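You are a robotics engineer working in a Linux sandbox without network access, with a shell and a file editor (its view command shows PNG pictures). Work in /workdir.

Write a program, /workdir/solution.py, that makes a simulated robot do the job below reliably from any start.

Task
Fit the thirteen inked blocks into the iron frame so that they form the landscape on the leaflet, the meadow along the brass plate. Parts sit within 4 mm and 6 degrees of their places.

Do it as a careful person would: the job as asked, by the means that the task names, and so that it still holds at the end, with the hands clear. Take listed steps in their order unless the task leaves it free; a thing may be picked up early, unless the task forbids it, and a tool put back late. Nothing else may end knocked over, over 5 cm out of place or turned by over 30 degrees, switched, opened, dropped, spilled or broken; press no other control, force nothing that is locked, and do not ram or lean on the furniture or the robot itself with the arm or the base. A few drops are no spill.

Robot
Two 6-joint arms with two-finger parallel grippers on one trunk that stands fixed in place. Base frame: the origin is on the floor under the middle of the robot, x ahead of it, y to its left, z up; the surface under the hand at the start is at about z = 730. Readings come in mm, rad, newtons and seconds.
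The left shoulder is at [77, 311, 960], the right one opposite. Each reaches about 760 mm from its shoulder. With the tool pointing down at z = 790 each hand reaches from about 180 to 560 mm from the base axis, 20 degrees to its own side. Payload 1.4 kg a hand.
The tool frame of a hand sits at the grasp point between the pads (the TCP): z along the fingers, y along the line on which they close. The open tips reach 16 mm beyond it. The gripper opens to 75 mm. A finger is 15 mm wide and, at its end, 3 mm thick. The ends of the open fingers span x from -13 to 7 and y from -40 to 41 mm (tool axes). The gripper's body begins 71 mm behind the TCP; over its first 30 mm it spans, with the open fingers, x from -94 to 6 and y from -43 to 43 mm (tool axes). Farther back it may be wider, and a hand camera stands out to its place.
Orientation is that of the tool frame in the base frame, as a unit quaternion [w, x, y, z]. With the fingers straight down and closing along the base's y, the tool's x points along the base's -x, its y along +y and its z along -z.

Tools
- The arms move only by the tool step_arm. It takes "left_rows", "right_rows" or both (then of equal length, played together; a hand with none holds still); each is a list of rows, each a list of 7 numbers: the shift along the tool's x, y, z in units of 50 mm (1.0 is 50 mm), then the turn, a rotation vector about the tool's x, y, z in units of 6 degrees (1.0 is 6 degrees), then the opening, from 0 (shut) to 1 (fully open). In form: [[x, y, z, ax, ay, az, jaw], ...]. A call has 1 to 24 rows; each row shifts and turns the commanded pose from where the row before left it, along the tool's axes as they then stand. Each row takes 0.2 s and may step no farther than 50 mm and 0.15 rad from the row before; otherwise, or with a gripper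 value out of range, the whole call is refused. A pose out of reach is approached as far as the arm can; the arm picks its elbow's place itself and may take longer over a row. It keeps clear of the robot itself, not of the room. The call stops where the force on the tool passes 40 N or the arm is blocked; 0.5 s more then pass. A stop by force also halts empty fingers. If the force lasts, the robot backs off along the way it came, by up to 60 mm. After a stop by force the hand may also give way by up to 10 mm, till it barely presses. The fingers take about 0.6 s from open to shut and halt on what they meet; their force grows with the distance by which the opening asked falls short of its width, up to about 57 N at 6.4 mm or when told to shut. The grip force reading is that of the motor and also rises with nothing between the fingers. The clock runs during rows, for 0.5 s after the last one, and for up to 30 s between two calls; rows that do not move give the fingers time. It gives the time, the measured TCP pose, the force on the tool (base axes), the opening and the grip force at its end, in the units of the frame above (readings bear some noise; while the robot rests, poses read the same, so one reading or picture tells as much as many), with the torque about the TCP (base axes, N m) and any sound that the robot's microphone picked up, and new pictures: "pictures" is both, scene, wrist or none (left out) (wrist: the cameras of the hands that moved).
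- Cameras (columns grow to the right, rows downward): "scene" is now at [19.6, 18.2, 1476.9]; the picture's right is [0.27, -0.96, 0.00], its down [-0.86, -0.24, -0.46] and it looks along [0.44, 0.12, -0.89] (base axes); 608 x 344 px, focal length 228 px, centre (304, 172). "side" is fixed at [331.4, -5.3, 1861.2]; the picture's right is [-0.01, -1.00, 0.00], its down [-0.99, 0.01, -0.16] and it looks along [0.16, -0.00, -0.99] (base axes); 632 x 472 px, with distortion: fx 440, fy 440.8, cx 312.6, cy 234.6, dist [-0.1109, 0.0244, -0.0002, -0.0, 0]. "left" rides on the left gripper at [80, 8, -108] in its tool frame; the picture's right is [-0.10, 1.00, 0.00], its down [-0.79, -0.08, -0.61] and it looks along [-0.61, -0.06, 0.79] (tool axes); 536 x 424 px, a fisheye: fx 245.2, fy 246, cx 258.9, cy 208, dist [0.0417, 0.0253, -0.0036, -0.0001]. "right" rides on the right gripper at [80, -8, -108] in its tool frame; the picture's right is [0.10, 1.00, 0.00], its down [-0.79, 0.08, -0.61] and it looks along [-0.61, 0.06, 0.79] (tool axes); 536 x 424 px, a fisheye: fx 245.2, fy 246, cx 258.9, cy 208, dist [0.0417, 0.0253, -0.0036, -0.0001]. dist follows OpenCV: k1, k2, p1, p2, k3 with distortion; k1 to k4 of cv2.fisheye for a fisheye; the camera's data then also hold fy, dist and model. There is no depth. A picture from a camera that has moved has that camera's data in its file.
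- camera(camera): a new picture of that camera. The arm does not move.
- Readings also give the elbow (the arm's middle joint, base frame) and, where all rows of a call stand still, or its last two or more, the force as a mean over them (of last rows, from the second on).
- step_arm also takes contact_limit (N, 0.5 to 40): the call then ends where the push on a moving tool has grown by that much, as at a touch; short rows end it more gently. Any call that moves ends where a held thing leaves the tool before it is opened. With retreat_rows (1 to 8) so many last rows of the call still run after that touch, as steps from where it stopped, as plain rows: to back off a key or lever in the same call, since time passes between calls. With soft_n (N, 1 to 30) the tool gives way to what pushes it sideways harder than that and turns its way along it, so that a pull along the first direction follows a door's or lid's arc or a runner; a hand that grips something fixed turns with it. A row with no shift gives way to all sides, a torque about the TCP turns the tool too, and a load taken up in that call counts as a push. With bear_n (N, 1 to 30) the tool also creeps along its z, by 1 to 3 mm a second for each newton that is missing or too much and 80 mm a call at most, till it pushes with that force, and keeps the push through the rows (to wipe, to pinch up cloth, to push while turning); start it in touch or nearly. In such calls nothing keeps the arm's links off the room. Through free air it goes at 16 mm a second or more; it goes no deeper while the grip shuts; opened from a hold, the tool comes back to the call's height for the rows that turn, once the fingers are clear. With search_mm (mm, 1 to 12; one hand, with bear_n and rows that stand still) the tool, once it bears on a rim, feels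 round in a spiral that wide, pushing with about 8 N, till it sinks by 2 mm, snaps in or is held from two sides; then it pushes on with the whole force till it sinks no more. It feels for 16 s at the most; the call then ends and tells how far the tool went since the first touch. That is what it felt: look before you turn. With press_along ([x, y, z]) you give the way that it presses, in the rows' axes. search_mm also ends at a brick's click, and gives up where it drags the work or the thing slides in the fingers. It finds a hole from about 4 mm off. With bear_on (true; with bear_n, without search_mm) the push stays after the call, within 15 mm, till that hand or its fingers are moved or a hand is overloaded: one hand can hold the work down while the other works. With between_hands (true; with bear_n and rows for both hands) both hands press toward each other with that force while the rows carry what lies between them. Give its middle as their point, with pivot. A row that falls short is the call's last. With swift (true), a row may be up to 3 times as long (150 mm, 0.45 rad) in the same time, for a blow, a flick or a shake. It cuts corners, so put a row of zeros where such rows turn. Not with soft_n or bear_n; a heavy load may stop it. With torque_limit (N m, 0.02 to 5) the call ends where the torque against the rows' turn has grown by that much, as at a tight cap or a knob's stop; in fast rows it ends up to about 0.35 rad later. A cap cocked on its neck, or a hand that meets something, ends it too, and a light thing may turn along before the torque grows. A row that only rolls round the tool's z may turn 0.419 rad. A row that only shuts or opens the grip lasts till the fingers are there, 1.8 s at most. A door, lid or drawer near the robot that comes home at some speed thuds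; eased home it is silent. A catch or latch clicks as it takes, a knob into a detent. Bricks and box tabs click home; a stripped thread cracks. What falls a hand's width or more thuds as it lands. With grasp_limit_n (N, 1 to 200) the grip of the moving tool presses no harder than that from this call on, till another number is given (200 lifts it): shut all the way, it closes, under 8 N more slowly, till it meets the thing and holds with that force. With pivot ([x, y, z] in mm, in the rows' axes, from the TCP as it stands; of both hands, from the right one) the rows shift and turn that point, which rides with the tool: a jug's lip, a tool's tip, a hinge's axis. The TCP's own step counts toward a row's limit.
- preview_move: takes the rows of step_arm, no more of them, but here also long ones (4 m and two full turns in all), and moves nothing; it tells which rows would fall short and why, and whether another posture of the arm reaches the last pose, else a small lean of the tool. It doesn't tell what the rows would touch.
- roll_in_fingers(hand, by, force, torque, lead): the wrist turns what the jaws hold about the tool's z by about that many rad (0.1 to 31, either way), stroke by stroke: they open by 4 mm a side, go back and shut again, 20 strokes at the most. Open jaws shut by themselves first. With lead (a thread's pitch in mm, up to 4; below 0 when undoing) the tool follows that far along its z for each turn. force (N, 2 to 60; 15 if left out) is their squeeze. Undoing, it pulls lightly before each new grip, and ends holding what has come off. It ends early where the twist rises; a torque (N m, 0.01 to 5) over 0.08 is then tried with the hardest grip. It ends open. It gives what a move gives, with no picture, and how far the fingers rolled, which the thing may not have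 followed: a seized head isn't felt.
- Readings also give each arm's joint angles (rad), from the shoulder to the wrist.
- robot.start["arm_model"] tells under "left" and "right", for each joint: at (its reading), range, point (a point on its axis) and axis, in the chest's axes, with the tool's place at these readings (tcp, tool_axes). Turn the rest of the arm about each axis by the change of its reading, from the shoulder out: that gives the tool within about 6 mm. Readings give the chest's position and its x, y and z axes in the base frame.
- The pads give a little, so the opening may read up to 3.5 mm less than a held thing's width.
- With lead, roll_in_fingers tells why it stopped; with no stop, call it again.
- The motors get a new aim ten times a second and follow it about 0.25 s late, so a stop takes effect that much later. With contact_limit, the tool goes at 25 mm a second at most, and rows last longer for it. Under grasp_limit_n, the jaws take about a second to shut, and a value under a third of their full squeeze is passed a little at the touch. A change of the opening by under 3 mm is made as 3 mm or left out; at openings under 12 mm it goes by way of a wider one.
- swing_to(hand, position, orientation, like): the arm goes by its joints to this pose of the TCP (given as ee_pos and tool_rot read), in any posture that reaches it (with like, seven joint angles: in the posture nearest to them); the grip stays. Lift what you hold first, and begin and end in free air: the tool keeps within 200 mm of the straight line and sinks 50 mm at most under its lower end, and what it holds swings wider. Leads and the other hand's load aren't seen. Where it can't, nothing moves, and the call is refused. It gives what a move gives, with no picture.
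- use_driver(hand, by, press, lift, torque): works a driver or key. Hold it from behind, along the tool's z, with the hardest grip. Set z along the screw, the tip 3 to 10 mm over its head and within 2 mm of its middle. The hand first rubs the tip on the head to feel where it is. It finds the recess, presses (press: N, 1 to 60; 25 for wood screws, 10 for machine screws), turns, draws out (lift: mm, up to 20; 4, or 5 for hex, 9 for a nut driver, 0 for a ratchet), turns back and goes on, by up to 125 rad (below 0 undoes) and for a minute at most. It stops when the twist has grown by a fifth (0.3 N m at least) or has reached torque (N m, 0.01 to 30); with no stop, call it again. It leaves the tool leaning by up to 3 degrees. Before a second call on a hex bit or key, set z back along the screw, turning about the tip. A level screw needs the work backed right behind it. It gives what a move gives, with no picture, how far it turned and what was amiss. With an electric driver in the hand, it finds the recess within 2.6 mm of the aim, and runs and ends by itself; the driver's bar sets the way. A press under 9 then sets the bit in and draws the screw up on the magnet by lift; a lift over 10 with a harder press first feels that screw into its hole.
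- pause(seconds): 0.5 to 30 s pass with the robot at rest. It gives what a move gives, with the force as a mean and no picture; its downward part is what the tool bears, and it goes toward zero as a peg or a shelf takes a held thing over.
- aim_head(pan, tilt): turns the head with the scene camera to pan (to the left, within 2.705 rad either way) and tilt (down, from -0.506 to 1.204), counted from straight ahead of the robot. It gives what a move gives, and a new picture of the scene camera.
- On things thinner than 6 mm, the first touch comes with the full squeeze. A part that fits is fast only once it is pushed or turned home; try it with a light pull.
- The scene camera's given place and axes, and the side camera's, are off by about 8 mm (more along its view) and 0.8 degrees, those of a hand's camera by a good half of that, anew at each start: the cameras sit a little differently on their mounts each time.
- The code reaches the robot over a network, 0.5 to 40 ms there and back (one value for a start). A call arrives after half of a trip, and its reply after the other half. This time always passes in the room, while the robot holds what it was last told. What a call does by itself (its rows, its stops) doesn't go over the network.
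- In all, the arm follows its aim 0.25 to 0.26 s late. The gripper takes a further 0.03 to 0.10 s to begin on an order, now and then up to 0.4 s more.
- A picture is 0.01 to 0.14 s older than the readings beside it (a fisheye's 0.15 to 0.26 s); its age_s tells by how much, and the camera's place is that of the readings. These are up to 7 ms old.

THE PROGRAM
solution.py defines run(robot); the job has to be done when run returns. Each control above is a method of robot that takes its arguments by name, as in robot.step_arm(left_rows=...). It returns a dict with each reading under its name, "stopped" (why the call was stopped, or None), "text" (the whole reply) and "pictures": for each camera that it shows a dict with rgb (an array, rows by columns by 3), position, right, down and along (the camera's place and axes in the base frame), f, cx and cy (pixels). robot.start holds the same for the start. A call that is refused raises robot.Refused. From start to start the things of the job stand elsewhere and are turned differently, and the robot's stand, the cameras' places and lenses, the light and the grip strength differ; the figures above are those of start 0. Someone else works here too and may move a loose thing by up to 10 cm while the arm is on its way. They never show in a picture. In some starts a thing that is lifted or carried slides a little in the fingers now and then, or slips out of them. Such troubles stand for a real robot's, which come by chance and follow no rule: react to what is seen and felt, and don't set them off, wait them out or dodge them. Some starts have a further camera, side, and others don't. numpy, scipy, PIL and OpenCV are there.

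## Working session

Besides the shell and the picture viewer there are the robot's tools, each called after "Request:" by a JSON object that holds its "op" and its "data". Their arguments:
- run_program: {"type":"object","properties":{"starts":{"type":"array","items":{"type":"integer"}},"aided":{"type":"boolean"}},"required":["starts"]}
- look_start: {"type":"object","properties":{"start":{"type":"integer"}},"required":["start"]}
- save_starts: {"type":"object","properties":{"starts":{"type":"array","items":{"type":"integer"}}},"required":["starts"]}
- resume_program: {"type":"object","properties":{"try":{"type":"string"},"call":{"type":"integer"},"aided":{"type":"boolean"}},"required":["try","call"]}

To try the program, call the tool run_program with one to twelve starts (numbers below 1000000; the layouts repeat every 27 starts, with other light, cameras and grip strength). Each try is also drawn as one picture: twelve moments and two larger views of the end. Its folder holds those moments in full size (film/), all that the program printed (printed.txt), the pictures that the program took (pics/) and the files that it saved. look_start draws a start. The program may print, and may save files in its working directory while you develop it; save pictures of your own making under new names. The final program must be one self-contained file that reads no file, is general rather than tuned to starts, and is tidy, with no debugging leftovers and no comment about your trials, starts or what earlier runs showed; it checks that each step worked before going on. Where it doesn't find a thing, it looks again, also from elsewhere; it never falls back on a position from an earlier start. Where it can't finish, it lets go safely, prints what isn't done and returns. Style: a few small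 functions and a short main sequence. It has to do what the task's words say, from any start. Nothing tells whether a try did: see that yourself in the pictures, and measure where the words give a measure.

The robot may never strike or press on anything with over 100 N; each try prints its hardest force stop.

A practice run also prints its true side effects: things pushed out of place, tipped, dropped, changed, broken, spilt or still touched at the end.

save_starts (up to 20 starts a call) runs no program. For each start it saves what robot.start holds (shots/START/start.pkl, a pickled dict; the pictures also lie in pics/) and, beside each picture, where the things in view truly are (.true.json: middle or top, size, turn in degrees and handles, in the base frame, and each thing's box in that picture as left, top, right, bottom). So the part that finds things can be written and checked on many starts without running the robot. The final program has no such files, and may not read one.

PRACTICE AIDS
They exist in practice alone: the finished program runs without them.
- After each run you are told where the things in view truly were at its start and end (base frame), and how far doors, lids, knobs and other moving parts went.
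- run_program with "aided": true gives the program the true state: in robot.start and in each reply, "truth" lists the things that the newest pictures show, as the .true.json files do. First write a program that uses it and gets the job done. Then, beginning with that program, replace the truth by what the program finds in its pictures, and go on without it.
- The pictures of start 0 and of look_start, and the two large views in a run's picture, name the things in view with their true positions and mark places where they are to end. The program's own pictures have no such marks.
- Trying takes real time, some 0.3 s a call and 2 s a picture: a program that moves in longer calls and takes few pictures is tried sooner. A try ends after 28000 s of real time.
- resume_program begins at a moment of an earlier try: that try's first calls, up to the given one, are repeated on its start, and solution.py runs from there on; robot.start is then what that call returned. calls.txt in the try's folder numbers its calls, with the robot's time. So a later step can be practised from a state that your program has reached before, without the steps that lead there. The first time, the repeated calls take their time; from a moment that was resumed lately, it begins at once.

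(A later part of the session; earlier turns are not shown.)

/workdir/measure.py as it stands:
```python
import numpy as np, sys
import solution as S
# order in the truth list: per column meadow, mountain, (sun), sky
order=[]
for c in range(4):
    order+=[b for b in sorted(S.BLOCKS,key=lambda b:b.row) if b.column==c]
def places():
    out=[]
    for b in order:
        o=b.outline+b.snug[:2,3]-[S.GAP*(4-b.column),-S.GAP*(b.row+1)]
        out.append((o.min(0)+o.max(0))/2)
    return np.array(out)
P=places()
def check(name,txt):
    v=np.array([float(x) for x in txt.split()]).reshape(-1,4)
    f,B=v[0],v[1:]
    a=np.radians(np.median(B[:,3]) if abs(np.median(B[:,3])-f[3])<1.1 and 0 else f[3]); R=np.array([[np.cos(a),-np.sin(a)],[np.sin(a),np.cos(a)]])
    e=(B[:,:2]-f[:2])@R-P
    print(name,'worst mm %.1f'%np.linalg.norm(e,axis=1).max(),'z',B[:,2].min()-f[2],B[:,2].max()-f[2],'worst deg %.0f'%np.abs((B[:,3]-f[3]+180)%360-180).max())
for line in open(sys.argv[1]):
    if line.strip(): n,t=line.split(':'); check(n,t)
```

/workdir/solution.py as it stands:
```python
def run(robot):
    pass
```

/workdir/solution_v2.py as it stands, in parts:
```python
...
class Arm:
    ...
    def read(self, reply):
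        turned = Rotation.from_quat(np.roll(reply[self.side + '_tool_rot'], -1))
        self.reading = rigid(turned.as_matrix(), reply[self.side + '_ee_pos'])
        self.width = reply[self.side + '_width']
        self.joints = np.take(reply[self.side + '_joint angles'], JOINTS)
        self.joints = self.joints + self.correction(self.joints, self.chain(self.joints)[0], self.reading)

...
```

Request:
{"op": "resume_program", "data": {"try": "030_start2702", "call": 602}}

```text
start 2702: the program ran to its end; ended at 862 s after 0 calls; force stops 0; side effects: none; picture: runs/031_start2702/film.png
truly, at the start (base frame, mm): iron frame middle [472.0, 0.0, 746.0], turned -90.0 degrees; meadow block middle [268.0, -366.0, 741.0], turned -62.0 degrees; mountain block middle [367.0, -169.0, 748.0], turned 119.0 degrees; sky block middle [620.0, 119.0, 749.0], turned -87.0 degrees; meadow block middle [557.0, -250.0, 749.0], turned 42.0 degrees; mountain block middle [422.0, 168.0, 749.0], turned -92.0 degrees; sky block middle [690.0, -262.0, 749.0], turned -119.0 degrees; meadow block middle [426.0, -293.0, 749.0], turned 19.0 degrees; mountain block middle [582.0, 360.0, 749.0], turned 22.0 degrees; sky block middle [523.0, -360.0, 749.0], turned -30.0 degrees; meadow block middle [389.0, 346.0, 749.0], turned 36.0 degrees; mountain block middle [605.0, 267.0, 749.0], turned -124.0 degrees; sun block middle [282.0, 77.0, 741.0], turned -109.0 degrees; sky block middle [644.0, 8.0, 749.0], turned 150.0 degrees; gray project board middle [540.0, 0.0, 734.0], turned -90.0 degrees
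truly, at the end (base frame, mm): iron frame middle [472.0, -1.0, 746.0], turned -90.0 degrees; meadow block middle [422.0, 68.0, 754.0], turned -90.0 degrees; mountain block middle [474.0, 68.0, 754.0], turned -90.0 degrees; sky block middle [516.0, 70.0, 754.0], turned -88.0 degrees; meadow block middle [422.0, 23.0, 754.0], turned -90.0 degrees; mountain block middle [472.0, 23.0, 754.0], turned -90.0 degrees; sky block middle [510.0, 23.0, 754.0], turned -90.0 degrees; meadow block middle [419.0, -21.0, 754.0], turned -90.0 degrees; mountain block middle [464.0, -21.0, 754.0], turned -90.0 degrees; sky block middle [511.0, -21.0, 754.0], turned -90.0 degrees; meadow block middle [419.0, -66.0, 754.0], turned -90.0 degrees; mountain block middle [461.0, -66.0, 754.0], turned -90.0 degrees; sun block middle [491.0, -66.0, 754.0], turned -90.0 degrees; sky block middle [530.0, -66.0, 754.0], turned -90.0 degrees; yellow t-shirt middle [531.0, 497.0, 763.0], its own corners (two of the hem, then the upper outer ends) [[578.0, 480.0, 731.0], [513.0, 485.0, 731.0], [446.0, 480.0, 731.0], [595.0, 535.0, 731.0]], the middle of its top edge [488.0, 494.0, 770.0], 18% lying open
```

Request:
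{"op": "resume_program", "data": {"try": "030_start5403", "call": 591}}

```text
start 5403: the program ran to its end; ended at 835 s after 0 calls; force stops 0; side effects: none; picture: runs/032_start5403/film.png
truly, at the start (base frame, mm): iron frame middle [428.0, 98.0, 746.0], turned -8.0 degrees; meadow block middle [381.0, -203.0, 741.0], turned -92.0 degrees; mountain block middle [413.0, -60.0, 747.0], turned -78.0 degrees; sky block middle [618.0, 33.0, 749.0], turned 52.0 degrees; meadow block middle [646.0, -130.0, 749.0], turned 153.0 degrees; mountain block middle [371.0, 282.0, 741.0], turned -14.0 degrees; sky block middle [726.0, -243.0, 749.0], turned 3.0 degrees; meadow block middle [466.0, -216.0, 749.0], turned -164.0 degrees; mountain block middle [675.0, 379.0, 749.0], turned 33.0 degrees; sky block middle [579.0, -286.0, 748.0], turned -107.0 degrees; meadow block middle [472.0, 444.0, 749.0], turned -178.0 degrees; mountain block middle [578.0, 356.0, 749.0], turned -95.0 degrees; sun block middle [464.0, 327.0, 749.0], turned -69.0 degrees; sky block middle [601.0, 171.0, 749.0], turned -128.0 degrees; gray project board middle [590.0, 100.0, 734.0], turned -90.0 degrees
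truly, at the end (base frame, mm): iron frame middle [429.0, 97.0, 746.0], turned -8.0 degrees; meadow block middle [353.0, 58.0, 754.0], turned -8.0 degrees; mountain block middle [361.0, 109.0, 754.0], turned -9.0 degrees; sky block middle [364.0, 149.0, 754.0], turned -8.0 degrees; meadow block middle [398.0, 51.0, 754.0], turned -8.0 degrees; mountain block middle [406.0, 100.0, 754.0], turned -8.0 degrees; sky block middle [411.0, 138.0, 754.0], turned -8.0 degrees; meadow block middle [441.0, 42.0, 754.0], turned -8.0 degrees; mountain block middle [447.0, 86.0, 754.0], turned -8.0 degrees; sky block middle [454.0, 132.0, 754.0], turned -8.0 degrees; meadow block middle [486.0, 35.0, 754.0], turned -8.0 degrees; mountain block middle [492.0, 76.0, 754.0], turned -8.0 degrees; sun block middle [496.0, 106.0, 754.0], turned -8.0 degrees; sky block middle [502.0, 144.0, 754.0], turned -8.0 degrees; yellow t-shirt middle [581.0, 597.0, 763.0], its own corners (two of the hem, then the upper outer ends) [[628.0, 580.0, 731.0], [563.0, 585.0, 731.0], [496.0, 580.0, 731.0], [645.0, 635.0, 731.0]], the middle of its top edge [538.0, 594.0, 770.0], 18% lying open
```

```bash
cd /workdir && cp solution_v2.py solution.py && cmp solution.py runs/030_start2702/solution.py && echo "restored"
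cat > ends2.txt <<E
2702: 472 -1 746 -90 422 68 754 -90 474 68 754 -90 516 70 754 -88 422 23 754 -90 472 23 754 -90 510 23 754 -90 419 -21 754 -90 464 -21 754 -90 511 -21 754 -90 419 -66 754 -90 461 -66 754 -90 491 -66 754 -90 530 -66 754 -90
5403: 429 97 746 -8 353 58 754 -8 361 109 754 -9 364 149 754 -8 398 51 754 -8 406 100 754 -8 411 138 754 -8 441 42 754 -8 447 86 754 -8 454 132 754 -8 486 35 754 -8 492 76 754 -8 496 106 754 -8 502 144 754 -8
E
python3 measure.py ends2.txt; python3 measure.py ends1.txt; grep -n "^GAP" solution.py; python3 -c "
import numpy as np,sys
sys.argv=['m','/dev/null']
exec(open('measure.py').read())
np.set_printoptions(precision=1,suppress=True)
for line in open('ends2.txt'):
    n,t=line.split(':'); v=np.array([float(x) for x in t.split()]).reshape(-1,4); f,B=v[0],v[1:]
    a=np.radians(f[3]); R=np.array([[np.cos(a),-np.sin(a)],[np.sin(a),np.cos(a)]])
    e=(B[:,:2]-f[:2])@R-P
    print(n); print(np.c_[P,e,np.linalg.norm(e,axis=1)])
"
```

```text
restored
2702 worst mm 2.2 z 8.0 8.0 worst deg 2
5403 worst mm 2.8 z 8.0 8.0 worst deg 1
190 worst mm 3.3 z 8.0 8.0 worst deg 1
191 worst mm 2.2 z 8.0 8.0 worst deg 0
192 worst mm 2.4 z 8.0 8.0 worst deg 1
193 worst mm 2.2 z 8.0 8.0 worst deg 0
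194 worst mm 2.8 z 8.0 8.0 worst deg 1
195 worst mm 3.0 z 8.0 8.0 worst deg 1
196 worst mm 3.0 z 8.0 8.0 worst deg 0
197 worst mm 2.4 z 8.0 8.0 worst deg 0
198 worst mm 2.8 z 8.0 8.0 worst deg 0
199 worst mm 2.8 z 8.0 8.0 worst deg 1
200 worst mm 3.0 z 8.0 8.0 worst deg 0
201 worst mm 2.8 z 8.0 8.0 worst deg 0
2702
[[-71.  -49.    2.   -1.    2.2]
 [-71.    3.    2.   -1.    2.2]
 [-71.   44.    0.    0.    0. ]
 [-25.  -49.    1.   -1.    1.4]
 [-25.    1.    1.   -1.    1.4]
 [-25.   40.    1.   -2.    2.2]
 [ 19.  -52.    1.   -1.    1.4]
 [ 19.   -7.    1.   -1.    1.4]
 [ 19.   40.    1.   -1.    1.4]
 [ 65.  -52.    0.   -1.    1. ]
 [ 65.  -10.    0.   -1.    1. ]
 [ 65.   21.    0.   -2.    2. ]
 [ 65.   59.    0.   -1.    1. ]]
5403
[[-71.  -49.    1.2  -0.2   1.2]
 [-71.    3.    2.   -0.6   2.1]
 [-71.   44.   -0.6  -1.6   1.7]
 [-25.  -49.    0.7  -0.9   1.1]
 [-25.    1.    1.8  -1.2   2.2]
 [-25.   40.    1.5  -1.9   2.4]
 [ 19.  -52.    0.5  -0.8   1. ]
 [ 19.   -7.    0.4  -1.4   1.4]
 [ 19.   40.    0.9  -1.9   2.1]
 [ 65.  -52.    0.1  -1.5   1.5]
 [ 65.  -10.    0.3  -2.    2.1]
 [ 65.   21.    0.1  -2.8   2.8]
 [ 65.   59.    0.7  -2.3   2.4]]
```

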